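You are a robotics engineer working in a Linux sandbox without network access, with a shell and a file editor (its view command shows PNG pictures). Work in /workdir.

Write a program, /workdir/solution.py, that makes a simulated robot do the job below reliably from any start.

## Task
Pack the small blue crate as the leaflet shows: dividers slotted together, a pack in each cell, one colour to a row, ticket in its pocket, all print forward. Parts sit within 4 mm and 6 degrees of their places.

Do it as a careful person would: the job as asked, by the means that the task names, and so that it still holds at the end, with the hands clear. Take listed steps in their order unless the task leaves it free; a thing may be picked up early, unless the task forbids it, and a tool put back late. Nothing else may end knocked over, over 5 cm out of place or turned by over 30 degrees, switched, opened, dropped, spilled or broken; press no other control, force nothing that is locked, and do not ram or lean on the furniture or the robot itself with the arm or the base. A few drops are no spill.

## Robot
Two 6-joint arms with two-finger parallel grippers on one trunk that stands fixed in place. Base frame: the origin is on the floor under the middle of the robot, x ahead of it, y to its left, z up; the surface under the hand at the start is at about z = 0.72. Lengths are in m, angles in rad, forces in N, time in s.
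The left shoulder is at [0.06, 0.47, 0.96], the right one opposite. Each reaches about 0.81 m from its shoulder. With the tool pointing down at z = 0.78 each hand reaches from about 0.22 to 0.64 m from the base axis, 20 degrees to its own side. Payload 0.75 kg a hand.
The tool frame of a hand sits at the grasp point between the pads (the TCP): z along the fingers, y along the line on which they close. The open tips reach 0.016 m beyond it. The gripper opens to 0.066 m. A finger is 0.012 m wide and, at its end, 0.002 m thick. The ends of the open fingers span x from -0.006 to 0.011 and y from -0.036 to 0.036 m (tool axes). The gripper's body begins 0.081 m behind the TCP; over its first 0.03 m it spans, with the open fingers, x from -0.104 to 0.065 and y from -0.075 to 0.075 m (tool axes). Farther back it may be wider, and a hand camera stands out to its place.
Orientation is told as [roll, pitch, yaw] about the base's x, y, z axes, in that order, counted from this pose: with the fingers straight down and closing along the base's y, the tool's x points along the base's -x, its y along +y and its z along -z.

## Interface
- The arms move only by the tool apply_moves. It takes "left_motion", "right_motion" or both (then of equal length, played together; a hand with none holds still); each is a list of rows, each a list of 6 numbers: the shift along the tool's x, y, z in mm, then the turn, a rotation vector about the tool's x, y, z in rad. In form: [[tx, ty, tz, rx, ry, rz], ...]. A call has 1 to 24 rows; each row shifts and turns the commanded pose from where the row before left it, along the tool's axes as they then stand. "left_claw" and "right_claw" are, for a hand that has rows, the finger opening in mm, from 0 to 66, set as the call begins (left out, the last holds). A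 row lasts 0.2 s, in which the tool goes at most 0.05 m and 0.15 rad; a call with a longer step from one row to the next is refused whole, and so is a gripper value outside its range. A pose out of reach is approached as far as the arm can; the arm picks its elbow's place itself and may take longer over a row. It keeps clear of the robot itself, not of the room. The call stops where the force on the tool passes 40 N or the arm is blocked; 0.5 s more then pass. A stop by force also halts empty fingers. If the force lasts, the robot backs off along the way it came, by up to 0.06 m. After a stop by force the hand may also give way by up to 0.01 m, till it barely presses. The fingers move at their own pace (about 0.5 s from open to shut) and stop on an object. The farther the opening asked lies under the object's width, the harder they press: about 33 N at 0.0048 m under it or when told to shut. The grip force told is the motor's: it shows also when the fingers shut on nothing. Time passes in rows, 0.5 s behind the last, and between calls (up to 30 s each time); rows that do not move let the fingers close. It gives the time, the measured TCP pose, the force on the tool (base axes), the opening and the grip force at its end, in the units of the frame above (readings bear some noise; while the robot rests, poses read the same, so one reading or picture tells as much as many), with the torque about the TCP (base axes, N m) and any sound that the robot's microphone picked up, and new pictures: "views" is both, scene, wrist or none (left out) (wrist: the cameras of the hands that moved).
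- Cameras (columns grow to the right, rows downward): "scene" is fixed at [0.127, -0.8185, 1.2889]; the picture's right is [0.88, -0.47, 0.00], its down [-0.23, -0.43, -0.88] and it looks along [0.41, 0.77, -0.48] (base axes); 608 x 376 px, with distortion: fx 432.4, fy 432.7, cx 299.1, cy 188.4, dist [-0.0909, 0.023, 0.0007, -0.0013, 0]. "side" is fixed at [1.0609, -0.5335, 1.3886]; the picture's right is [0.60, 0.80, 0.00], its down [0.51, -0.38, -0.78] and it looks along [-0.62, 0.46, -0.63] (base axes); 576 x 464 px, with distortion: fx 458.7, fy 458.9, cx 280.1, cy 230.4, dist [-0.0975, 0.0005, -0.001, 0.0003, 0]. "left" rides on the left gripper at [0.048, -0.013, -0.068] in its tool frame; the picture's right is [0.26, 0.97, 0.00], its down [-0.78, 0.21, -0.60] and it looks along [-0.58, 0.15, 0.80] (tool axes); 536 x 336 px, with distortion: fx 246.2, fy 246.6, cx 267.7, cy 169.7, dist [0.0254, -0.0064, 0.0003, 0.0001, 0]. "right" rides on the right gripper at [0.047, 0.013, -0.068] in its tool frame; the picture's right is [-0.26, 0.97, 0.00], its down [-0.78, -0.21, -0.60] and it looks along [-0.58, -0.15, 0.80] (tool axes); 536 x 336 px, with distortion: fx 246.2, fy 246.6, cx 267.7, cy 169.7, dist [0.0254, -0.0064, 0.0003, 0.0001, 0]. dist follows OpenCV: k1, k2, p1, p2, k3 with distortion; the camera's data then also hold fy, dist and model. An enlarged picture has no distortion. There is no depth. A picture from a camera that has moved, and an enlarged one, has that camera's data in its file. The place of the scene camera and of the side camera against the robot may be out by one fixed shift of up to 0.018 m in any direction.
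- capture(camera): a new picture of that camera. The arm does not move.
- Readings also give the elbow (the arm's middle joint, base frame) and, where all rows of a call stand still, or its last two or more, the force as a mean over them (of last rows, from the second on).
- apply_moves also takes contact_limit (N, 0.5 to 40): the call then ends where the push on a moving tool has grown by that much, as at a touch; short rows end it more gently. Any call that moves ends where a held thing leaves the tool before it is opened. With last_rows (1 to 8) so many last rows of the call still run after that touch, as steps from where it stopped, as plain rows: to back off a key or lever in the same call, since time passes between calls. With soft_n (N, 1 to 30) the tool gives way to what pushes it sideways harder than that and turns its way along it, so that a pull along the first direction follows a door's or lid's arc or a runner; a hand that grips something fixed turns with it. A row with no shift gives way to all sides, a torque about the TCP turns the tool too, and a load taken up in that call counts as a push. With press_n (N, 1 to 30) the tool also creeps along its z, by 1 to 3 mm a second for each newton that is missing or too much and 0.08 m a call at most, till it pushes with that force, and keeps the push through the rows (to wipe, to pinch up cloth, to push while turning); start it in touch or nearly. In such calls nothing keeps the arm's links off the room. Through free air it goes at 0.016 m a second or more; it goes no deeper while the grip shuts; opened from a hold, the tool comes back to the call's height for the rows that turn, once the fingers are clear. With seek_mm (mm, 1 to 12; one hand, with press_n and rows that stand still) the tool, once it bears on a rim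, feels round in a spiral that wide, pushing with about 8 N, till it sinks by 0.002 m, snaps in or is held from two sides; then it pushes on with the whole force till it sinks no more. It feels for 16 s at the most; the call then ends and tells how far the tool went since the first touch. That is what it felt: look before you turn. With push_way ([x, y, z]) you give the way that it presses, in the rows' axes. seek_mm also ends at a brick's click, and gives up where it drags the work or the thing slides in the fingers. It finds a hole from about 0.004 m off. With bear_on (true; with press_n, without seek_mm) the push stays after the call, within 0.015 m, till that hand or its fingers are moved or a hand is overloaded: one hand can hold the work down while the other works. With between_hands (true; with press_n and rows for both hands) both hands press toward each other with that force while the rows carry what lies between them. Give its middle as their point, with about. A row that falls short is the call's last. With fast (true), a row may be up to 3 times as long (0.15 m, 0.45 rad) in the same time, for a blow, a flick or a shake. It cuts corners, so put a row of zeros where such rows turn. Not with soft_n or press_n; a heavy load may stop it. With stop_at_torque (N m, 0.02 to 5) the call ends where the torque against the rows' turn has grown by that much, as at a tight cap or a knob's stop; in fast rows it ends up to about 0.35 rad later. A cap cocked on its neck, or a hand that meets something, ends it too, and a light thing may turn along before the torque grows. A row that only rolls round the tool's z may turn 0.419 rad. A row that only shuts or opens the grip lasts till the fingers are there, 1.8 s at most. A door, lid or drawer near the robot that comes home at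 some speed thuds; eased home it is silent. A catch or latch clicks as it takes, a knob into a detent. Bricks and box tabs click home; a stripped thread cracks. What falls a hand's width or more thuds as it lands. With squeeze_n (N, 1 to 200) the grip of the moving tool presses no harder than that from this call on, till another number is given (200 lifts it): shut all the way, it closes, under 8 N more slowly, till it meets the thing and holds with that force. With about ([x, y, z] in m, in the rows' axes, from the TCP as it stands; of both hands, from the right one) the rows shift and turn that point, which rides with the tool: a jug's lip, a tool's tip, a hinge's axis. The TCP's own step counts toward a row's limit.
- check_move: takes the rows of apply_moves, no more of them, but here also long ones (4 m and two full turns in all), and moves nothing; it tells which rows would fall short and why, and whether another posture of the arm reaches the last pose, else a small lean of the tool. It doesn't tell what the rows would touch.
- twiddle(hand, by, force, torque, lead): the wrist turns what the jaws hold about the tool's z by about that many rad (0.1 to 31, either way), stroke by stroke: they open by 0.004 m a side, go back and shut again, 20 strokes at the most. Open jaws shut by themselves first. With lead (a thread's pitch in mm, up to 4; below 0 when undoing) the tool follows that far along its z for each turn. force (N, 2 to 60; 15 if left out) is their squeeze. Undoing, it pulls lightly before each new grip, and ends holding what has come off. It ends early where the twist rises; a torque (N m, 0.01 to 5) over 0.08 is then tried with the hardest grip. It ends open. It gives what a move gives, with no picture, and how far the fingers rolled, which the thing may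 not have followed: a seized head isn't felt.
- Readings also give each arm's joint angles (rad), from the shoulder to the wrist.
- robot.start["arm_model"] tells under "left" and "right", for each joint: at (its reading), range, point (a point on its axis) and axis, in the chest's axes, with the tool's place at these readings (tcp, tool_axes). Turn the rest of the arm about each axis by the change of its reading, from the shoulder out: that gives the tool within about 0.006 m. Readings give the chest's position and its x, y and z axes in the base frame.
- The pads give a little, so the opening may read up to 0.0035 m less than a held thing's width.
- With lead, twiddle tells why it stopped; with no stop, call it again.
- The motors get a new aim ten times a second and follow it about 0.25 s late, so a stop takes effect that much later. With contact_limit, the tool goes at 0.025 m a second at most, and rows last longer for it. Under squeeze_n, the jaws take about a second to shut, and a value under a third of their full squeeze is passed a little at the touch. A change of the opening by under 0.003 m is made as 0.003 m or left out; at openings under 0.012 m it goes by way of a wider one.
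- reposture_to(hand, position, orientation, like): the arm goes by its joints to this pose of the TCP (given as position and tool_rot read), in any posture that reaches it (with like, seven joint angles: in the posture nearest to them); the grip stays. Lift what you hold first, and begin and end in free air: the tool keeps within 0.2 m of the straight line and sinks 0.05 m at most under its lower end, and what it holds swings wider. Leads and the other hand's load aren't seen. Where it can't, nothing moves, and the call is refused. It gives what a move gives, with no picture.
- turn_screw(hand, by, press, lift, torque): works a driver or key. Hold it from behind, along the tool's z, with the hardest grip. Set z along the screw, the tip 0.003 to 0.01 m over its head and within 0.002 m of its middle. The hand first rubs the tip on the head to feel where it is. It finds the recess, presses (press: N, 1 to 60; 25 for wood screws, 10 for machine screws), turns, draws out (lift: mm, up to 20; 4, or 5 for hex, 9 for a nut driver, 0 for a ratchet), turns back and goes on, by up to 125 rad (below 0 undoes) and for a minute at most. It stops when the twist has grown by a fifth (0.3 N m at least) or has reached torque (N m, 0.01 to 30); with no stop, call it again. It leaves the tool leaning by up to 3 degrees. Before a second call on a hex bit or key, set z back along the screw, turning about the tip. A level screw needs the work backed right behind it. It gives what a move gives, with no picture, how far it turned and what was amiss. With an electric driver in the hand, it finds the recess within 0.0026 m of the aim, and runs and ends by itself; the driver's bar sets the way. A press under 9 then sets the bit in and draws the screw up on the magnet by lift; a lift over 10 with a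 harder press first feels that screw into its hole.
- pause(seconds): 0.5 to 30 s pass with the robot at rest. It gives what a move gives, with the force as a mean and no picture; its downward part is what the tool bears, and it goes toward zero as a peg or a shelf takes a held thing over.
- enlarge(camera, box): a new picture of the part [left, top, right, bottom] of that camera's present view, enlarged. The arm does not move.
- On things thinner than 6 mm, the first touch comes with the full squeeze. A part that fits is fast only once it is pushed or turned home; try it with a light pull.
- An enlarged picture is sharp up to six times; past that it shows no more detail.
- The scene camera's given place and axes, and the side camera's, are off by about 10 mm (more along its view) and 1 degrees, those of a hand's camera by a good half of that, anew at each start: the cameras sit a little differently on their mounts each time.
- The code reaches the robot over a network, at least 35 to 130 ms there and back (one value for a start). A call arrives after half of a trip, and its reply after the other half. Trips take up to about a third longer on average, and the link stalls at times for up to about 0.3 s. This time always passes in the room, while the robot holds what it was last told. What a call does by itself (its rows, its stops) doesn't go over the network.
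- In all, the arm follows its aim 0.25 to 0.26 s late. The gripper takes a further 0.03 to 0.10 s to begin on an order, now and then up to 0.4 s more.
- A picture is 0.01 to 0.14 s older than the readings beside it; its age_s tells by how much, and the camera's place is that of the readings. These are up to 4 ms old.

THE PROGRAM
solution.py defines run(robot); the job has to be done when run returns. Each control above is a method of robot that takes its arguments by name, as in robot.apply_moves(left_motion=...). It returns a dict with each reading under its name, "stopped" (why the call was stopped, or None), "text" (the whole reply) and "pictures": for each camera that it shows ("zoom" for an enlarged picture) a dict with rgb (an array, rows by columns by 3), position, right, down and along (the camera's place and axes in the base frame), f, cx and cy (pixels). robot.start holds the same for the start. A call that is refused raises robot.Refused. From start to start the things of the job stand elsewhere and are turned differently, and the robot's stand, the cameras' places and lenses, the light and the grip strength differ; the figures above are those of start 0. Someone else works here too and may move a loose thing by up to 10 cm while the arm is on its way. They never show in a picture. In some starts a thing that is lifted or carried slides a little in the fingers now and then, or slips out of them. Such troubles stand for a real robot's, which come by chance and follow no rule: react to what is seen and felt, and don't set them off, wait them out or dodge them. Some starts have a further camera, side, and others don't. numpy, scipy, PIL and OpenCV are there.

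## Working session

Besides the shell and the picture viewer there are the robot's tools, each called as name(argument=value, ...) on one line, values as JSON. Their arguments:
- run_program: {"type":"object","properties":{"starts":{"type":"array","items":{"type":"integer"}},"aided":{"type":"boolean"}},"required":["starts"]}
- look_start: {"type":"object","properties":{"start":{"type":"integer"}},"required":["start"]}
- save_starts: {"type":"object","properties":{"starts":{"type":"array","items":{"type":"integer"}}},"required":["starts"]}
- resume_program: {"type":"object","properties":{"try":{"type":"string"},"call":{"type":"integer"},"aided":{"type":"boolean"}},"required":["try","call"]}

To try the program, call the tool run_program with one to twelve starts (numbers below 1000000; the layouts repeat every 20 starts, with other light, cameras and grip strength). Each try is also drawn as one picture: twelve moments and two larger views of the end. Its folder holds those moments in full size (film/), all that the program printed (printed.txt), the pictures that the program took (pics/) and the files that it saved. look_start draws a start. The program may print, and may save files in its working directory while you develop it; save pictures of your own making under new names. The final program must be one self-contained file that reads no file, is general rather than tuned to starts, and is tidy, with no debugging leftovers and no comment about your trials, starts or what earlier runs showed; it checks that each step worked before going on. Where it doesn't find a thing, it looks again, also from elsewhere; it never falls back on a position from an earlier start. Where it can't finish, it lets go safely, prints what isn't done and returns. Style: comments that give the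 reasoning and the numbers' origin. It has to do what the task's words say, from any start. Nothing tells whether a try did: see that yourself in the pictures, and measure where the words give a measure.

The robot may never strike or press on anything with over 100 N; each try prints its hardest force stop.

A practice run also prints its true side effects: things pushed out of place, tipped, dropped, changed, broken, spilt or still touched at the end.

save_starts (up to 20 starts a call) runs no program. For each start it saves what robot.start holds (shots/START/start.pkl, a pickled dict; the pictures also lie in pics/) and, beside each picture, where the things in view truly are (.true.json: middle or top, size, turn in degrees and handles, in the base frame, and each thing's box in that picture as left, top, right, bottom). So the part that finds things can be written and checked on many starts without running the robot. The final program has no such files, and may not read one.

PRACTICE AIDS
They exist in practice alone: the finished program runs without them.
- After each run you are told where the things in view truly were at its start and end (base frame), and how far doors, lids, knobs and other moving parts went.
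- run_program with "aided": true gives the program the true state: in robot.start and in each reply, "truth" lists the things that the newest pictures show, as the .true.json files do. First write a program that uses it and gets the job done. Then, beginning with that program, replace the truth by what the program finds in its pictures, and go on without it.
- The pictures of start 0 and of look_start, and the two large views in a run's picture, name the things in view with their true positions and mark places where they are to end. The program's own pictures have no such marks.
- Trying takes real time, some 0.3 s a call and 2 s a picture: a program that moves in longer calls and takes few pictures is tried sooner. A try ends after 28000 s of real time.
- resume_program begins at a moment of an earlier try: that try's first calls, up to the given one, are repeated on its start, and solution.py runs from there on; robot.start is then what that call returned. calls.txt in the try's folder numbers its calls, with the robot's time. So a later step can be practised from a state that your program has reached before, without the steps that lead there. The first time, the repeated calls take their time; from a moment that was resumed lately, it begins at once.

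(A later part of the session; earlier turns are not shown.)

```bash
cd /workdir && cat src/30_vision.py src/40_things.py
```

```text
# ---------------------------------------------------------------------------
# Vision: things are unions of boxes, found and measured by their edges
# ---------------------------------------------------------------------------

def box(x, y, z, radius=0):
    """A box between these bounds (mm), its edges rounded by the radius."""
    return [min(x), min(y), min(z), max(x), max(y), max(z), radius]


class Shape:
    """A union of boxes, with points spaced along its edges and a test for its colour."""

    def __init__(self, boxes, is_own=None, spacing=5):
        self.boxes, self.is_own = np.array(boxes, float) * MM, is_own
        rows, axes = [], np.eye(3)
        for bounds in self.boxes:
            middle, half = (bounds[3:6] + bounds[:3]) / 2, (bounds[3:6] - bounds[:3]) / 2 - bounds[6]
            for axis, one, two in itertools.product(range(3), (-1, 1), (-1, 1)):
                along, first, second = axes[axis], one * axes[axis - 2], two * axes[axis - 1]
                count = max(1, round(2 * half[axis] / (spacing * MM)))
                rows += [np.r_[middle + half * (first + second + along * ((2 * k + 1) / count - 1)),
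                               along, first, second, bounds[6]] for k in range(count)]
        rows = np.array(rows)
        corners = rows[:, :3] + rows[:, 12:] * (rows[:, 6:9] + rows[:, 9:12])
        # Where another box adjoins, there is no edge.
        buried = [self.contains(corners + 0.35 * MM * (one * rows[:, 6:9] + two * rows[:, 9:12]))
                  for one, two in ((1, -1), (-1, 1), (1, 1))]
        self.edges = rows[~np.any(buried, 0)]

    def contains(self, points, margin=0):
        points = points[..., None, :]
        return ((points > self.boxes[:, :3] - margin) & (points < self.boxes[:, 3:6] + margin)).all(-1).any(-1)

    def first_hit(self, eye, points):
        """Where the rays from the eye through the points first meet the shape; 1 is at the point itself."""
        rays = points - eye
        per_metre = (1 / np.where(abs(rays) < 1e-9, 1e-9, rays)).astype(np.float32)
        inset = 0.3 * self.boxes[:, 6:] + 0.05 * MM
        low = (self.boxes[:, :3] + inset - eye).astype(np.float32)
        high = (self.boxes[:, 3:6] - inset - eye).astype(np.float32)
        enter = np.zeros((len(points), len(low)), np.float32)
        leave = np.full_like(enter, np.inf)
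        for axis in range(3):
            one, two = per_metre[:, axis, None] * low[:, axis], per_metre[:, axis, None] * high[:, axis]
            enter, leave = np.maximum(enter, np.minimum(one, two)), np.minimum(leave, np.maximum(one, two))
        return np.where(enter < leave, enter, np.inf).min(1)


def touches(points, solids, margin):
    """Which of the points lie within a margin of any of these (shape, pose)."""
    touching = np.zeros(points.shape[:-1], bool)
    for shape, pose in solids:
        local = apply(inverse(pose), points)
        near = (abs(local) < abs(shape.boxes[:, :6]).reshape(-1, 3).max(0) + margin).all(-1)
        touching[near] |= shape.contains(local[near], margin)
    return touching


class View:
    """A picture and the pose of its camera in the base frame."""

    def __init__(self, camera, picture, pose):
        self.camera, self.picture, self.pose = camera, picture, pose
        self.rgb = np.asarray(picture["rgb"], np.float32)
        self.size = np.array(self.rgb.shape[1::-1])
        self.focal = np.array([picture["f"], picture.get("fy", picture["f"])])
        self.centre = np.array([picture["cx"], picture["cy"]]) - 0.5     # told from the first pixel's corner
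        self.distortion = np.array(picture.get("dist", np.zeros(5)), float)

    def repainted(self, rgb):
        return View(self.camera, dict(self.picture, rgb=rgb), self.pose)

    def project(self, points):
        local = apply(inverse(self.pose), points)
        x, y = np.moveaxis(np.clip(local[..., :2] / np.maximum(local[..., 2:], MM), -1.6, 1.6), -1, 0)
        k1, k2, p1, p2, k3 = self.distortion
        r = x * x + y * y
        gain = 1 + r * (k1 + r * (k2 + r * k3))
        return self.centre + self.focal * np.stack([x * gain + 2 * p1 * x * y + p2 * (r + 2 * x * x),
                                                    y * gain + p1 * (r + 2 * y * y) + 2 * p2 * x * y], -1)

    def shows(self, points):
        pixels = self.project(points)
        return (self.depth(points) > 0.02) & ((pixels > 3) & (pixels < self.size - 4)).all(-1)

    def sees(self, points, solids):
        """Whether the points are in the picture and hidden by none of these (shape, pose)."""
        clear = [shape.first_hit(apply(inverse(pose), self.pose[:3, 3]), apply(inverse(pose), points)) > 1
                 for shape, pose in solids]
        return np.all([self.shows(points), *clear], 0)

    def depth(self, points):
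        return (points - self.pose[:3, 3]) @ self.pose[:3, 2]

    def on_level(self, pixels, height):
        """Where the rays through these pixels come down to that height."""
        flat = cv2.undistortPoints(((pixels - self.centre) / self.focal)[:, None], np.eye(3), self.distortion)[:, 0]
        rays = np.c_[flat, np.ones(len(flat))] @ self.pose[:3, :3].T
        return self.pose[:2, 3] + rays[:, :2] * (height - self.pose[2, 3]) / np.minimum(rays[:, 2:], -0.01)

    def colours(self, pixels):
        pixels = np.asarray(pixels, np.float32)
        if not pixels.size:
            return np.zeros(pixels.shape[:-1] + (3,), np.float32)
        grid = pixels.reshape(len(pixels), -1, 2)
        return cv2.remap(self.rgb, grid, None, cv2.INTER_CUBIC, borderMode=cv2.BORDER_REPLICATE).reshape(
            pixels.shape[:-1] + (3,))

    def outlines(self):
        """All edges of the picture, once for each side: pixel, outward normal, colours inside and outside."""
        smooth = cv2.GaussianBlur(self.rgb, (0, 0), 0.7)
        dx, dy = (cv2.Scharr(smooth, -1, *order, scale=1 / 32) for order in ((1, 0), (0, 1)))
        strength = np.sqrt((dx * dx + dy * dy).sum(2))
        angle = np.arctan2(cv2.GaussianBlur((2 * dx * dy).sum(2), (0, 0), 1.3),
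                           cv2.GaussianBlur((dx * dx - dy * dy).sum(2), (0, 0), 1.3)) / 2
        normals = np.dstack([np.cos(angle), np.sin(angle)])
        pixels = np.dstack(np.meshgrid(*map(np.arange, self.size))).astype(np.float32)
        before, after = (cv2.remap(strength, pixels + side * normals, None, cv2.INTER_LINEAR) for side in (-1, 1))
        crest = (strength > 0.6 * LEAST_CONTRAST) & (strength >= before) & (strength > after)
        one, two = (cv2.remap(smooth, pixels + side * normals, None, cv2.INTER_LINEAR)[crest] for side in (-1.5, 1.5))
        shift = ((after - before) / (2 * (2 * strength - before - after) + 1e-6))[crest, None]
        pixels, normals = pixels[crest] + shift * normals[crest], normals[crest]
        return np.r_[pixels, pixels], np.r_[normals, -normals], np.r_[one, two], np.r_[two, one]


LEAST_CONTRAST = 6      # grey levels a pixel; the cameras' grain stays under this

Edges = collections.namedtuple("Edges", "points slopes offsets width floor view")
Fit = collections.namedtuple("Fit", "pose share count covariance edges matched")


def is_robot(colours):
    """The arms and fingers are a dark grey."""
    brightest = colours.max(-1)
    return (brightest < 80) & (brightest - colours.min(-1) < 8 + 0.2 * brightest)


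def visible_edges(view, shape, pose, others, outline_only):
    """The shape's edge points that this camera should see, with their direction and outward normal."""
    eye = apply(inverse(pose), view.pose[:3, 3])
    rows = shape.edges[view.shows(apply(pose, shape.edges[:, :3]))]
    middles, along, first, second, radius = np.split(rows, [3, 6, 9, 12], 1)
    sight = eye - middles
    one, two = (sight * first).sum(1), (sight * second).sum(1)
    outline = (one > 0) != (two > 0)
    # The light comes from above, so a top face stands out from the side face below it.
    crease = ((first + second)[:, 2] > 0.5) & (np.minimum(one, two) > 0.15 * np.hypot(one, two))
    normals = unit(np.cross(sight, along))
    normals *= np.sign(np.where(outline, (normals * (first + second)).sum(1), -normals[:, 2]))[:, None]
    bulge = np.where(outline[:, None], normals, unit(first + second))
    keep = outline | (crease & (not outline_only))
    points, along, normals, bulge, radius, outline = (
        part[keep] for part in (middles + bulge * radius, along, normals, bulge, radius, outline))

    depth = view.depth(apply(pose, points))
    aside = normals * 2 * depth[:, None] / view.focal[0]
    behind = shape.first_hit(eye, points + aside + 0.3 * radius * normals)
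    keep = shape.first_hit(eye, points + bulge * (0.3 * radius + 0.1 * MM)) > 1 - 0.3 * MM / depth
    keep &= np.isinf(behind) if outline_only else (behind > 1 + MM / depth) | ~outline
    keep &= np.isfinite(shape.first_hit(eye, points - 0.7 * aside))      # a narrower face is lost in the blur
    for other, other_pose in others:
        into = inverse(other_pose) @ pose
        for side in (-1, 1):
            keep &= other.first_hit(apply(into, eye), apply(into, points + side * aside)) > 1
    return points[keep], along[keep], normals[keep], outline[keep], np.isinf(behind[keep])


def find_edges(view, shape, pose, reach, others=(), outline_only=False):
    """For each visible edge point, the offsets (pixels) of the three nearest edges in the picture that could be it."""
    points, along, normals, outline, free = visible_edges(view, shape, pose, others, outline_only)
    pixels = view.project(apply(pose, points))
    tangents = unit(view.project(apply(pose, points + 0.1 * MM * along)) - pixels)
    across = tangents[:, ::-1] * [1, -1]
    scale = ((view.project(apply(pose, points + 0.1 * MM * normals)) - pixels) * across).sum(1) / (0.1 * MM)
    across, scale = across * np.sign(scale)[:, None], abs(scale)
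    width = np.clip(reach * scale, 2, 40)
    span = np.ceil(width.max(initial=2)) + 2
    steps = np.arange(-span, span + 0.1, 0.5)
    line = pixels[:, None] + steps[:, None] * across[:, None]
    left, middle, right = (view.colours(line + shift * tangents[:, None]) for shift in (-1.2, 0, 1.2))
    profile = (left + middle + right) / 3
    change = np.linalg.norm(profile[:, 2:] - profile[:, :-2], axis=2)
    before, here, after = change[:, 2:-4], change[:, 3:-3], change[:, 4:-2]
    inside, outside = profile[:, :-8], profile[:, 8:]
    good = (here >= before) & (here > after) & (here > LEAST_CONTRAST) & (abs(steps[4:-4]) <= width[:, None])
    good &= np.linalg.norm(right - left, axis=2)[:, 4:-4] < 0.9 * here + 4       # it runs the way it should
    good &= shape.is_own(inside, outside, outline[:, None], free[:, None]) & ~is_robot(outside)
    good &= here > 0.3 * (here * good).max(1, keepdims=True, initial=0)
    offsets = np.where(good, steps[4:-4] + 0.25 * (after - before) / np.maximum(2 * here - before - after, 1e-6), 1e3)
    offsets = np.take_along_axis(offsets, np.argsort(abs(offsets), 1)[:, :3], 1)
    keep = ~is_robot(profile[:, len(steps) // 2 + np.array([-4, 4])]).any(1)
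    slopes = np.c_[normals, np.cross(points, normals)] * scale[:, None]
    floor = np.hypot(0.5, 0.2 * MM * scale)         # the pictures' and the models' own inexactness
    return Edges(points[keep], slopes[keep], offsets[keep], width[keep], floor[keep], np.full(keep.sum(), view))


def nearest_miss(shifts, offsets):
    misses = shifts[..., None] - offsets
    return np.take_along_axis(misses, abs(misses).argmin(-1)[..., None], -1)[..., 0]


def fit(views, shape, pose, spread, reaches, others=(), outline_only=False):
    """Move the shape from this pose until its edges lie on those of the pictures.

    The columns of spread are the changes of pose that are to be expected (one standard deviation each, in the
    shape's axes); reaches tell how far from each edge to search (mm), round by round.
    """
    freedoms = spread.shape[1]
    moved, information = np.zeros(freedoms), np.eye(freedoms)
    for number, reach in enumerate(reaches):
        found = [find_edges(view, shape, pose, reach * MM, others, outline_only) for view in views]
        edges = Edges(*map(np.concatenate, zip(*found)))
        slopes, step, narrowing = edges.slopes @ spread, np.zeros(freedoms), (2, 3, 4, 6, 8)
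        if number == 0 and len(slopes):
            # Neighbouring edges look alike, so begin with the best of many guesses, not with the nearest edges.
            random = np.random.default_rng(0)
            guesses = random.normal(size=(2000, freedoms)) * np.linspace(0, 1.5, 2000)[:, None]
            some = random.permutation(len(slopes))[:250]
            misses = nearest_miss(guesses @ slopes[some].T, edges.offsets[some]) / (edges.width[some] / 4)
            step, narrowing = guesses[(2 / (1 + misses ** 2)).sum(1).argmax()], (4, 4, 5, 6, 8)
        for part in narrowing:
            scatter = np.maximum(edges.width / part, edges.floor)
            misses = nearest_miss(slopes @ step, edges.offsets)
            # Neighbouring points err together, so four of them count as one.
            weights = 0.25 / (scatter * (1 + (misses / scatter) ** 2)) ** 2
            information = np.eye(freedoms) + slopes.T @ (slopes * weights[:, None])
            step = step - np.linalg.solve(information, moved + step + slopes.T @ (weights * misses))
        moved, pose = moved + step, pose @ twist(spread @ step)
    matched = abs(nearest_miss(slopes @ step, edges.offsets)) < 2 * edges.floor
    covariance = spread @ np.linalg.inv(information) @ spread.T
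    return Fit(pose, matched.sum() / max(len(matched), 1), matched.sum(), covariance, edges, matched)


def spread_about(pivot, shifts, turns):
    """A spread of shifts (mm) along and turns (degrees) about the axes of a pivot, given in the shape's frame."""
    axes = pivot[:3, :3]
    columns = np.block([[axes, np.cross(pivot[:3, 3], axes.T).T], [np.zeros((3, 3)), axes]])
    return columns * np.r_[np.broadcast_to(shifts, 3) * MM, np.broadcast_to(turns, 3) * DEG]


def spread_of(covariance):
    values, vectors = np.linalg.eigh(covariance)
    return vectors * np.sqrt(np.maximum(values, 0))


def search_upright(views, is_own, lines, middle, radius, cell, count):
    """The likeliest places (x, y, yaw up to a half turn) of an upright thing within a radius of the middle.

    lines are its level edges: (height, direction of the outward normal in quarter turns, distance from the
    thing's middle, length). Every edge of the pictures votes for the places at which it would be one of these.
    """
    votes = {}
    for number, view in enumerate(views):
        pixels, normals, inside, outside = view.outlines
        own = is_own(inside, outside, True, True) | is_own(inside, outside, False, False)
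        own &= ~is_robot(inside) & ~is_robot(outside)
        for height in {line[0] for line in lines} if own.any() else ():
            places = view.on_level(pixels[own], height)
            tangents = unit(view.on_level(pixels[own] + normals[own, ::-1] * [-1, 1], height) - places)
            near = np.linalg.norm(places - middle, axis=1) < radius
            votes[number, height] = (places[near] - middle) @ [1, 1j], (tangents[near] @ [1, 1j]) * 1j
    size = 2 * int(radius / cell) + 3
    best, best_yaw = np.zeros((size, size), np.float32), np.zeros((size, size))
    for yaw in np.arange(0, np.pi, 2 * cell / max(line[3] for line in lines)):
        score, turn = np.zeros((size, size), np.float32), np.exp(1j * yaw)
        for (_, level), (places, normals) in votes.items():
            for height, quarter, distance, length in lines:
                if height == level:
                    facing = (normals / (turn * 1j ** quarter)).real > np.cos(10 * DEG)
                    spots = (places[facing] / turn - distance * 1j ** quarter) / cell
                    marks = np.zeros_like(score)
                    marks[np.rint(spots.imag).astype(int).clip(-(size // 2), size // 2) + size // 2,
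                          np.rint(spots.real).astype(int).clip(-(size // 2), size // 2) + size // 2] = 1
                    score += cv2.blur(marks, (round(length / cell) | 1, 1)[::1 if quarter % 2 else -1]) * length
        back = cv2.getRotationMatrix2D((size // 2, size // 2), -yaw / DEG, 1)
        score = cv2.warpAffine(cv2.GaussianBlur(score, (0, 0), 0.8), back, (size, size))
        best, best_yaw = np.maximum(best, score), np.where(score > best, yaw, best_yaw)
    found = []
    while len(found) < count and best.max() > 0:
        peak = np.array(cv2.minMaxLoc(best)[3])
        yaw = best_yaw[peak[1], peak[0]]
        found.append((*(middle + (peak - size // 2) * cell), yaw))
        # The same edges also vote for places farther along them.
        along = 0.4 * max(line[3] for line in lines) / cell * np.array([np.cos(yaw), np.sin(yaw)])
        cv2.line(best, (peak - along).astype(int), (peak + along).astype(int), 0, int(0.03 / cell))
    return found

# ---------------------------------------------------------------------------
# The things of the job; sizes in mm, measured on enlarged pictures of them
# ---------------------------------------------------------------------------

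TABLE = 0.72
BOTH = (-1, 1)


def colour_test(hues, saturations):
    """A test whether the hue (degrees) and the saturation of colours lie between these bounds."""
    def test(colours):
        red, green, blue = np.moveaxis(colours, -1, 0)
        hue = np.arctan2(np.sqrt(3) * (green - blue), 2 * red - green - blue) / DEG
        saturation = 1 - colours.min(-1) / np.maximum(colours.max(-1), 1)
        return (hue >= hues[0]) & (hue <= hues[1]) & (saturation >= saturations[0]) & (saturation <= saturations[1])
    return test


def is_blue(colours):
    return colours[..., 2] - colours[..., 0] > 0.2 * (colours[..., 2] + colours[..., 0]) + 6


def edge_test(is_own, stands_out):
    """A test whether colours could lie inside and outside an edge of a thing.

    An edge is an outline or else a crease; it is free where no part of the thing lies behind it. A thing stands
    out if little round it has its colour.
    """
    def test(inside, outside, outline, free):
        beyond = is_own(outside)
        return is_own(inside) & np.where(
            outline, ~(beyond & free & stands_out), beyond & (inside.sum(-1) > 1.15 * outside.sum(-1)))
    return test


def crate_boxes():
    """The crate's origin is under its middle, x along it, and the pocket (its front) faces -y."""
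    boxes = [box((-138, 138), (-76.5, 76.5), (0, 5)), box((-42.4, 42.4), (-80, -85), (26, 82)),
             box((-40, 40), (-93.4, -90.4), (30, 62), 1)]
    for side in BOTH:
        long_wall, short_wall = (side * 76.5, side * 80), (side * 138, side * 141.5)
        for band in ((0, 18), (41, 47), (70, 82)):
            boxes += [box((-141.5, 141.5), long_wall, band), box(short_wall, (-76.5, 76.5), band)]
        boxes += [box((k * 13.9 - 2.75, k * 13.9 + 2.75), long_wall, (18, 70)) for k in range(-10, 11)]
        boxes += [box(short_wall, (k * 15.5 - 2.75, k * 15.5 + 2.75), (18, 70)) for k in range(-5, 6)]
        boxes += [box((-146, 146), (side * 76.5, side * 84.5), (79.5, 88), 0.9),
                  box((side * 138, side * 146), (-84.5, 84.5), (79.5, 88), 0.9),
                  box((side * 36.5, side * 40), (-84.5, -93.4), (30, 71), 1)]
        for groove, rib in itertools.product(BOTH, BOTH):
            boxes += [box((groove * 46 + rib * 2.3, groove * 46 + rib * 5.3), (side * 76.5, side * 71.5), (5, 66), 1),
                      box((side * 138, side * 133), (groove * 25.5 + rib * 2.3, groove * 25.5 + rib * 5.3), (5, 66), 1)]
    return boxes


CRATE = Shape(crate_boxes(), edge_test(is_blue, True))
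CRATE_HULL = Shape([box((-146, 146), (-84.5, 84.5), (79.5, 88), 0.9), box((-141.5, 141.5), (-80, 80), (0, 81))],
                   CRATE.is_own)
CRATE_WALLS = Shape([box((-146, 146), (side * 76.5, side * 84.5), (0, 88)) for side in BOTH]
                    + [box((side * 138, side * 146), (-84.5, 84.5), (0, 88)) for side in BOTH]
                    + [box((-40, 40), (-93.4, -84.5), (30, 71))])
CRATE_LINES = [(TABLE + height * MM, quarter, halves[quarter % 2] * MM, 2 * halves[1 - quarter % 2] * MM)
               for height, halves in ((88, (146, 84.5)), (0, (141.5, 80))) for quarter in range(4)]


def slotted(half, slot, whole, split):
    """The boxes of a divider: one level is whole, the other is split by two slots."""
    tabs = (-half, -slot - 2), (2 - slot, slot - 2), (slot + 2, half)
    return [box((-half, half), (-1.5, 1.5), whole)] + [box(tab, (-1.5, 1.5), split) for tab in tabs]


class Kind:
    """A kind of part. Its origin is under its middle, x along it, and its print faces -y.

    shape is what the cameras measure, solid is all of it, and bite is how far below its top it is pinched.
    """

    def __init__(self, name, boxes, is_own, bite, homes, body=()):
        self.name, self.bite, self.is_pack = name, bite * MM, bool(body)
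        self.shape, self.solid = Shape(boxes, is_own, 3), Shape([*boxes, *body])
        self.half, self.half_thickness, self.height = self.shape.boxes[:, 3:6].max(0)
        self.homes = [upright(x * MM, y * MM, z * MM, yaw * DEG) for x, y, z, yaw in homes]


def pack_kind(name, is_own, row):
    """The clear bag shows no steady edges, so a pack is measured by its header card."""
    return Kind(name, [box((-43.5, 43.5), (-3, 3), (108, 136), 1.5)], edge_test(is_own, False), 18,
                [(x, row, 5, 0) for x in (0, -92, 92)],
                [box((-38, 38), (-21, 21), (0, 70)), box((-39, 39), (-12, 12), (70, 92))])


CARDBOARD = edge_test(colour_test((15, 44), (0.2, 1)), False)
LONG = Kind("long divider", slotted(137, 46, (0, 35), (35, 70)), CARDBOARD, 22, [(0, y, 5, 0) for y in (-25.5, 25.5)])
SHORT = Kind("short divider", slotted(75.5, 25.5, (35, 70), (0, 35)), CARDBOARD, 18, [(x, 0, 5, 90) for x in (-46, 46)])
GREEN = pack_kind("green pack", colour_test((75, 170), (0.12, 1)), 51)
YELLOW = pack_kind("yellow pack", colour_test((36, 64), (0.2, 1)), 0)
RED = pack_kind("red pack", colour_test((-20, 22), (0.25, 1)), -51)
TICKET = Kind("ticket", [box((-34, 34), (-1, 1), (0, 72))], edge_test(colour_test((-180, 180), (0, 0.33)), True), 6,
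              [(0, -87.5, 32, 0)])
KINDS = [LONG, SHORT, GREEN, YELLOW, RED, TICKET]       # in the leaflet's order
```

```bash
cd /workdir && cat src/50_eyes.py src/60_bench.py
```

```text
# ---------------------------------------------------------------------------
# Cameras and calibration
# ---------------------------------------------------------------------------

Shot = collections.namedtuple("Shot", "view arm angles")

# What a hand may give up to get a view, least first: side and height (rad), share of the distance, its own yaw.
VIEW_CHOICES = sorted(itertools.product(np.arange(-8, 9) * 0.2, np.arange(-2, 4) * 0.12, (-0.3, -0.15, 0, 0.15),
                                        (-0.8, -0.4, 0, 0.4, 0.8)),
                      key=lambda choice: np.linalg.norm(np.multiply(choice, [1, 2, 2.5, 0.6])))


def is_aloft(arm, pose):
    """Whether the arm can hold this pose clear of its own shoulder and well above all that stands on the table."""
    wrist = apply(pose, [0, 0, -arm.hand])
    return (pose[2, 3] > 0.95 and wrist[0] > 0.1 and np.linalg.norm((wrist - arm.shoulder)[:2]) > 0.22
            and arm.room(pose) > 0.14)


def fit_camera(view, crate, doubt, reaches, others=()):
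    """The crate as a camera sees it that may be off by so many mm, and by a quarter as many degrees."""
    return fit([view], CRATE, crate, spread_about(inverse(crate) @ view.pose, doubt, doubt / 4), reaches, others)


def spot_crate(view, middle, radius):
    """The crate in a single picture whose camera pose is only roughly known, or None."""
    # The windows all look alike, so they are painted over until the outline is found.
    blue = is_blue(view.rgb).astype(np.uint8)
    outlines = cv2.findContours(blue, cv2.RETR_EXTERNAL, cv2.CHAIN_APPROX_SIMPLE)[0]
    solid = cv2.erode(cv2.drawContours(blue, outlines, -1, 1, cv2.FILLED), np.ones((3, 3)))
    plain = view.repainted(np.where(solid[..., None], (40, 90, 170), view.rgb))
    found = []
    for x, y, yaw in search_upright([plain], CRATE.is_own, CRATE_LINES, middle, radius, 8 * MM, 3):
        rough = fit([plain], CRATE_HULL, upright(x, y, TABLE, yaw), spread_about(np.eye(4), 15, 4),
                    (40, 25, 14, 8), outline_only=True)
        found.append(fit([view], CRATE, rough.pose, spread_about(np.eye(4), 4, 1), (5, 3, 2)))
        if found[-1].share > 0.55:
            break
    return max((one for one in found if one.share > 0.3 and one.count > 200), key=lambda one: one.share, default=None)


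class Eyes:
    """The cameras, and where they truly are."""

    def __init__(self, link, arms):
        self.link, self.arms = link, arms
        self.pictures = link.robot.start["pictures"]
        self.fixed = {name: told_pose(picture) for name, picture in self.pictures.items() if name not in arms}

    def pose(self, camera):
        return self.arms[camera].camera() if camera in self.arms else self.fixed[camera]

    def look(self, camera, points=None):
        """A new picture; where points are given, enlarged as far as shows them all."""
        whole = View(camera, self.pictures[camera], self.pose(camera))
        if points is not None:
            pixels = np.clip(whole.project(points), 0, whole.size)
            size = whole.size * max(1 / 6, *(np.ptp(pixels, axis=0) + 12) / whole.size)
            if size[0] < 0.8 * whole.size[0]:
                corner = np.clip((pixels.min(0) + pixels.max(0) - size) / 2, 0, whole.size - size)
                reply = self.link.call("enlarge", camera=camera, box=[*map(round, np.r_[corner, corner + size])])
                return View(camera, reply["pictures"]["zoom"], whole.pose)
        picture = self.link.call("capture", camera=camera)["pictures"][camera]
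        return View(camera, picture, self.pose(camera))

    def aim(self, arm, target, heading, distance, elevation):
        """Bring a hand's camera as near as it can get to that place about the target."""
        for swing, rise, nearer, spin in VIEW_CHOICES:
            up, around = elevation + rise, heading + swing
            eye = target + distance * (1 - nearer) * np.array(
                [np.cos(up) * np.cos(around), np.cos(up) * np.sin(around), np.sin(up)])
            pose = arm.looking(eye, target, around + np.pi + spin)
            if is_aloft(arm, pose):
                return arm.travel(pose)
        raise Trouble(f"the {arm.side} hand can't get a view")

    def park(self, arm):
        arm.travel(frame([0.32, 0.55 * arm.outward, 1.06]) @ DOWN)

    def first_sight(self):
        """The crate's rough pose: from the pictures at hand, else from above the table."""
        middle = np.array([0.42, 0.0])
        for camera, picture in self.pictures.items():
            found = spot_crate(View(camera, picture, self.pose(camera)), middle, 0.5)
            if found:
                return found.pose
        for arm, other in itertools.permutations(self.arms.values()):
            self.park(other)
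            for y in arm.outward * np.array([0.05, 0.25]):
                arm.travel(arm.looking(np.array([0.28, y + 0.1 * arm.outward, 1.15]), np.array([0.42, y, TABLE]), 0))
                found = spot_crate(self.look(arm.side), middle, 0.5)
                if found:
                    return found.pose
        raise Trouble("the crate was not found")

    def calibration_poses(self, arm, crate, random, count=11):
        """Poses high over the table that show the crate, with joint angles as unlike each other as can be."""
        target, poses = apply(crate, [0, 0, 0.06]), []
        for _ in range(4000):
            eye = np.array([random.uniform(0.18, target[0] + 0.03), arm.outward * random.uniform(-0.12, 0.42),
                            random.uniform(1.0, 1.16)])
            pose = arm.looking(eye, target + random.normal(0, 0.02, 3), random.uniform(-np.pi, np.pi))
            if (-pose[2, 2] > np.cos(42 * DEG) and 0.27 < np.linalg.norm(eye - target) < 0.5
                    and apply(pose, [0, 0, -arm.hand])[0] < target[0] + 0.03 and is_aloft(arm, pose)):
                poses.append(pose)
        if len(poses) < count:
            raise Trouble(f"the {arm.side} hand can't get a view of the crate")
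        angles = arm.backward(np.array(poses))
        scaled, chosen = angles / angles.std(0), [angles[:, 5].argmin(), angles[:, 5].argmax()]
        while len(chosen) < count:
            chosen.append(np.linalg.norm(scaled[:, None] - scaled[chosen], axis=2).min(1).argmax())
        return [poses[k] for k in sorted(chosen, key=lambda k: angles[k, 5])]

    def calibrate(self, crate, random):
        """Find each arm's errors from its camera's views of the crate; gives the crate's pose and the views."""
        shots = []
        for arm, other in itertools.permutations(self.arms.values()):
            self.park(other)
            for pose in self.calibration_poses(arm, crate, random):
                arm.travel(pose)
                shots.append(Shot(self.look(arm.side), arm, arm.angles()))
        # Alone, a view can be out by a window's width. Together they place each camera well enough to rule that out.
        crate, _ = self.adjust(crate, shots, [spot_crate(shot.view, crate[:2, 3], 0.3) for shot in shots], 1)
        for doubt, reaches in ((0.3, (6, 4, 2)), (0.1, (4, 2)), (0, (3, 2))):
            # Only the pocket tells the crate's front from its back.
            ways = [(pose, [fit_camera(shot.view, pose, 0.7 + 4 * doubt, reaches) for shot in shots])
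                    for pose in (crate, crate @ HALF_TURN)]
            crate, found = max(ways, key=lambda way: sum(one.share for one in way[1]))
            crate, agreeing = self.adjust(crate, shots, found, doubt)
        if min(agreeing.count(arm) for arm in self.arms.values()) < 9:
            raise Trouble("the views of the crate don't agree")
        return crate, [shot.view for shot in shots]

    def adjust(self, crate, shots, found, doubt):
        """Set the arms' errors so that all views agree on the crate. Gives its pose and the arms of those that do."""
        sightings = []
        for shot, one in zip(shots, found):
            if one and one.count > 150:
                # The readings' own steps come to about 0.4 mm and 0.1 degrees at the hand.
                loose = np.c_[spread_about(inverse(one.pose) @ shot.view.pose, 0.4, 0.1),
                              spread_about(np.eye(4), 4 * doubt, 2 * doubt)]
                weight = np.linalg.inv(np.linalg.cholesky(one.covariance + loose @ loose.T))
                sightings.append((shot, inverse(shot.view.pose) @ facing_like(one.pose, crate), weight))

        def unpack(values):
            errors = dict(zip(self.arms.values(), values[3:].reshape(2, 4, 6) * ARM_DOUBT))
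            return upright(values[0], values[1], TABLE, values[2]), errors

        def misses(values):
            pose, errors = unpack(values)
            return np.reshape([weight @ untwist(inverse(shot.arm.camera_at(shot.angles, errors[shot.arm]) @ seen) @ pose)
                               for shot, seen, weight in sightings], (-1, 6))

        def tempered(values):
            rows = misses(values)
            squares = (rows ** 2).sum(1, keepdims=True) / 9 + 1e-9
            return np.r_[(rows * np.sqrt(np.log1p(squares) / squares)).ravel(), values[3:], values[:3] - first[:3]]

        first = np.r_[crate[:2, 3], yaw_of(crate), np.ravel([arm.errors / ARM_DOUBT for arm in self.arms.values()])]
        best = least_squares(tempered, first, ftol=1e-3).x
        crate, errors = unpack(best)
        for shot in shots:
            shot.arm.errors = errors[shot.arm]
            shot.view.pose = shot.arm.camera_at(shot.angles, shot.arm.errors)
        return crate, [shot.arm for (shot, *_), miss in zip(sightings, misses(best)) if np.linalg.norm(miss) < 4]




# ---------------------------------------------------------------------------
# What stands where
# ---------------------------------------------------------------------------

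STANDING = TABLE + 0.006        # about where a loose part's foot is: on the table, the tray or in the stand
FOG = Shape([box((-3000, 3000), (-3000, 3000), (-500, 0))], spacing=6000)       # hides all that lies below it
STAND = Shape([box((-72, 72), (-24, 24), (-20, 20))])       # the part of the stand that is round one card
MAP_CELL = 0.006
MAP_X, MAP_Y = np.arange(0.1, 0.8, MAP_CELL), np.arange(-0.6, 0.6, MAP_CELL)


class Part:
    """A part and its pose; home is its place in the crate's frame, once it has been put there."""

    def __init__(self, kind, pose):
        self.kind, self.pose, self.home = kind, pose, None


def fit_standing(views, kind, pose, others, doubt):
    """Measure a standing part, known to so many mm, by its top 30 mm; lower down, what holds it may hide it."""
    top = frame([0, 0, kind.height])
    return fit(views, kind.shape, pose, spread_about(top, [doubt, doubt, min(doubt, 3)], [1, 0.7, doubt / 2]),
               (2.5 * doubt, doubt + 1, 2), [*others, (FOG, raised(pose @ top, -0.03))])


def print_evidence(views, part, others):
    """Above 0 where the pictures show print on the part's -y face or none on the other, below 0 for the reverse.

    One clear view square on to a face counts 1.
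    """
    kind, evidence = part.kind, 0
    grid = np.array([[x, 0, z] for z in kind.height - np.linspace(0.008, 0.022, 8)
                     for x in np.linspace(-0.7, 0.7, 30) * kind.half])
    for view in views:
        facing = unit(apply(inverse(part.pose), view.pose[:3, 3]) - grid.mean(0))[1]
        points = apply(part.pose, grid + [0, np.sign(facing) * kind.half_thickness, 0])
        colours = view.colours(view.project(points))
        if abs(facing) > 0.25 and view.sees(points, others).all() and is_robot(colours).mean() < 0.15:
            # Print varies the brightness along a line by a tenth or more, grain by a fiftieth.
            lines = colours.sum(1).reshape(8, -1)
            roughness = (lines / cv2.blur(lines, (9, 1))).std()
            evidence -= np.clip(roughness / 0.02 - 2, -1, 1) * facing * abs(facing)
    return evidence


def find_parts(views, kind, count, middle, others):
    """Up to so many parts of a kind that stand round the middle, clear of the other things."""
    lines = [(STANDING + kind.height, quarter, kind.half_thickness, 2 * kind.half) for quarter in (1, 3)]
    crest = np.array([[x, 0, kind.height - 0.01] for x in np.linspace(-0.8, 0.8, 9) * kind.half])
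    found, parts = [], []
    for x, y, yaw in search_upright(views, kind.shape.is_own, lines, middle, 0.65, 3 * MM, count + 14):
        guess = upright(x, y, STANDING, yaw)
        near = [view for view in views if np.linalg.norm(view.pose[:2, 3] - [x, y]) < 0.42]
        sure = [(kind.solid, one.pose) for one in found if one.share > 0.7 and one.count > 100]
        if near and len(sure) < count and not touches(apply(guess, crest), others + sure, 0.006).any():
            found.append(fit_standing(near, kind, guess, others, 5))
    for one in sorted(found, key=lambda one: -one.share ** 2 * one.count):
        taken = others + [(kind.solid, part.pose) for part in parts]
        if one.share > 0.5 and one.count > 70 and not touches(apply(one.pose, crest), taken, 0.006).any():
            parts.append(Part(kind, one.pose))
    return parts[:count]


class Bench:
    """The crate, the parts and the bare table, as last seen."""

    def __init__(self, eyes):
        self.eyes, self.random = eyes, np.random.default_rng(0)
        self.parts, self.stands = [], []
        self.crate = self.bare = None

    def solids(self, *without):
        return [(CRATE_WALLS, self.crate)] + self.part_solids(*without)

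    def part_solids(self, *without):
        return [(part.kind.solid, part.pose) for part in self.parts if part not in without]

    def loose(self, kind):
        return [part for part in self.parts if part.kind is kind and part.home is None]

    def vacant(self, kind):
        return [home for home in kind.homes if not any(part.home is home for part in self.parts)]

    def set_crate(self, pose):
        """Note a new pose of the crate; what is in it goes along."""
        level = upright(*pose[:2, 3], TABLE, yaw_of(pose))
        for part in self.parts:
            if part.home is not None:
                part.pose = level @ inverse(self.crate) @ part.pose
        self.crate = level

    def survey(self, earlier=()):
        """Find the loose parts and the bare table, with each hand looking over its side of the crate."""
        views = []
        for again in range(3):
            for arm, other in itertools.permutations(self.eyes.arms.values()):
                self.eyes.park(other)
                for aside, heading in ((0.2, 180), (0.32, 140), (0.38, 90), (0.26, 70)):
                    target = np.r_[self.crate[:2, 3] + [-0.03, aside * arm.outward], TABLE + 0.1]
                    target[:2] += again * self.random.uniform(-0.06, 0.06, 2)
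                    self.eyes.aim(arm, target, (heading + 20 * again) * DEG * arm.outward, 0.38, 58 * DEG)
                    views.append(self.eyes.look(arm.side))
            self.parts = [part for part in self.parts if part.home is not None]
            for kind in KINDS:
                if self.vacant(kind):
                    self.parts += find_parts(views, kind, len(self.vacant(kind)), self.crate[:2, 3], self.solids())
            if all(len(self.loose(kind)) == len(self.vacant(kind)) for kind in KINDS):
                break
        for kind in (GREEN, YELLOW, RED, TICKET):
            for part in self.loose(kind):
                self.find_print(part, views)
        self.map_table([*earlier, *views])

    def find_print(self, part, views):
        """Turn the part's pose so that its print faces -y; look at it closely where the views leave that open."""
        arm, other = sorted(self.eyes.arms.values(), key=lambda arm: np.linalg.norm(arm.shoulder - part.pose[:3, 3]))
        side = np.sign(apply(inverse(part.pose), arm.shoulder)[1])
        top = apply(part.pose, [0, 0, part.kind.height])
        for elevation in (45, 35, 55):
            if abs(print_evidence(views, part, self.solids(part))) < 0.25:
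                self.eyes.park(other)
                self.eyes.aim(arm, top, yaw_of(part.pose) + side * np.pi / 2, 0.3, elevation * DEG)
                views.append(self.eyes.look(arm.side, top + 0.05 * CORNERS))
        if print_evidence(views, part, self.solids(part)) < 0:
            part.pose = part.pose @ HALF_TURN

    def map_table(self, views):
        """The table is bare where most views that reach it show its yellow cloth or its wood."""
        points = np.array([[x, y, TABLE] for x in MAP_X for y in MAP_Y])
        colours = np.array([view.colours(view.project(points)) for view in views])
        seen = ~is_robot(colours) & [view.sees(points, self.solids()) for view in views]
        bare = (seen & colour_test((28, 68), (0.3, 1))(colours)).sum(0) > 0.6 * seen.sum(0)
        bare |= touches(points, [(CRATE_HULL, self.crate)], 0.012)
        # Specks and scraps of tape, up to 25 square centimetres, are no obstacle.
        _, labels, stats, _ = cv2.connectedComponentsWithStats((~bare).astype(np.uint8).reshape(len(MAP_X), -1))
        bare |= stats[labels.ravel(), cv2.CC_STAT_AREA] * MAP_CELL ** 2 < 0.0025
        # The cards' stand is as brown as the wood, so it is known only by the cards that were seen in it.
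        self.stands += [(STAND, part.pose) for kind in (LONG, SHORT, TICKET) for part in self.loose(kind)]
        self.bare = (bare & ~touches(points, self.stands, 0)).reshape(len(MAP_X), -1)

    def is_bare(self, points):
        cells = np.rint((points[..., :2] - [MAP_X[0], MAP_Y[0]]) / MAP_CELL).astype(int) + 1
        return np.pad(self.bare, 1)[tuple(np.moveaxis(np.clip(cells, 0, np.add(self.bare.shape, 1)), -1, 0))]
```

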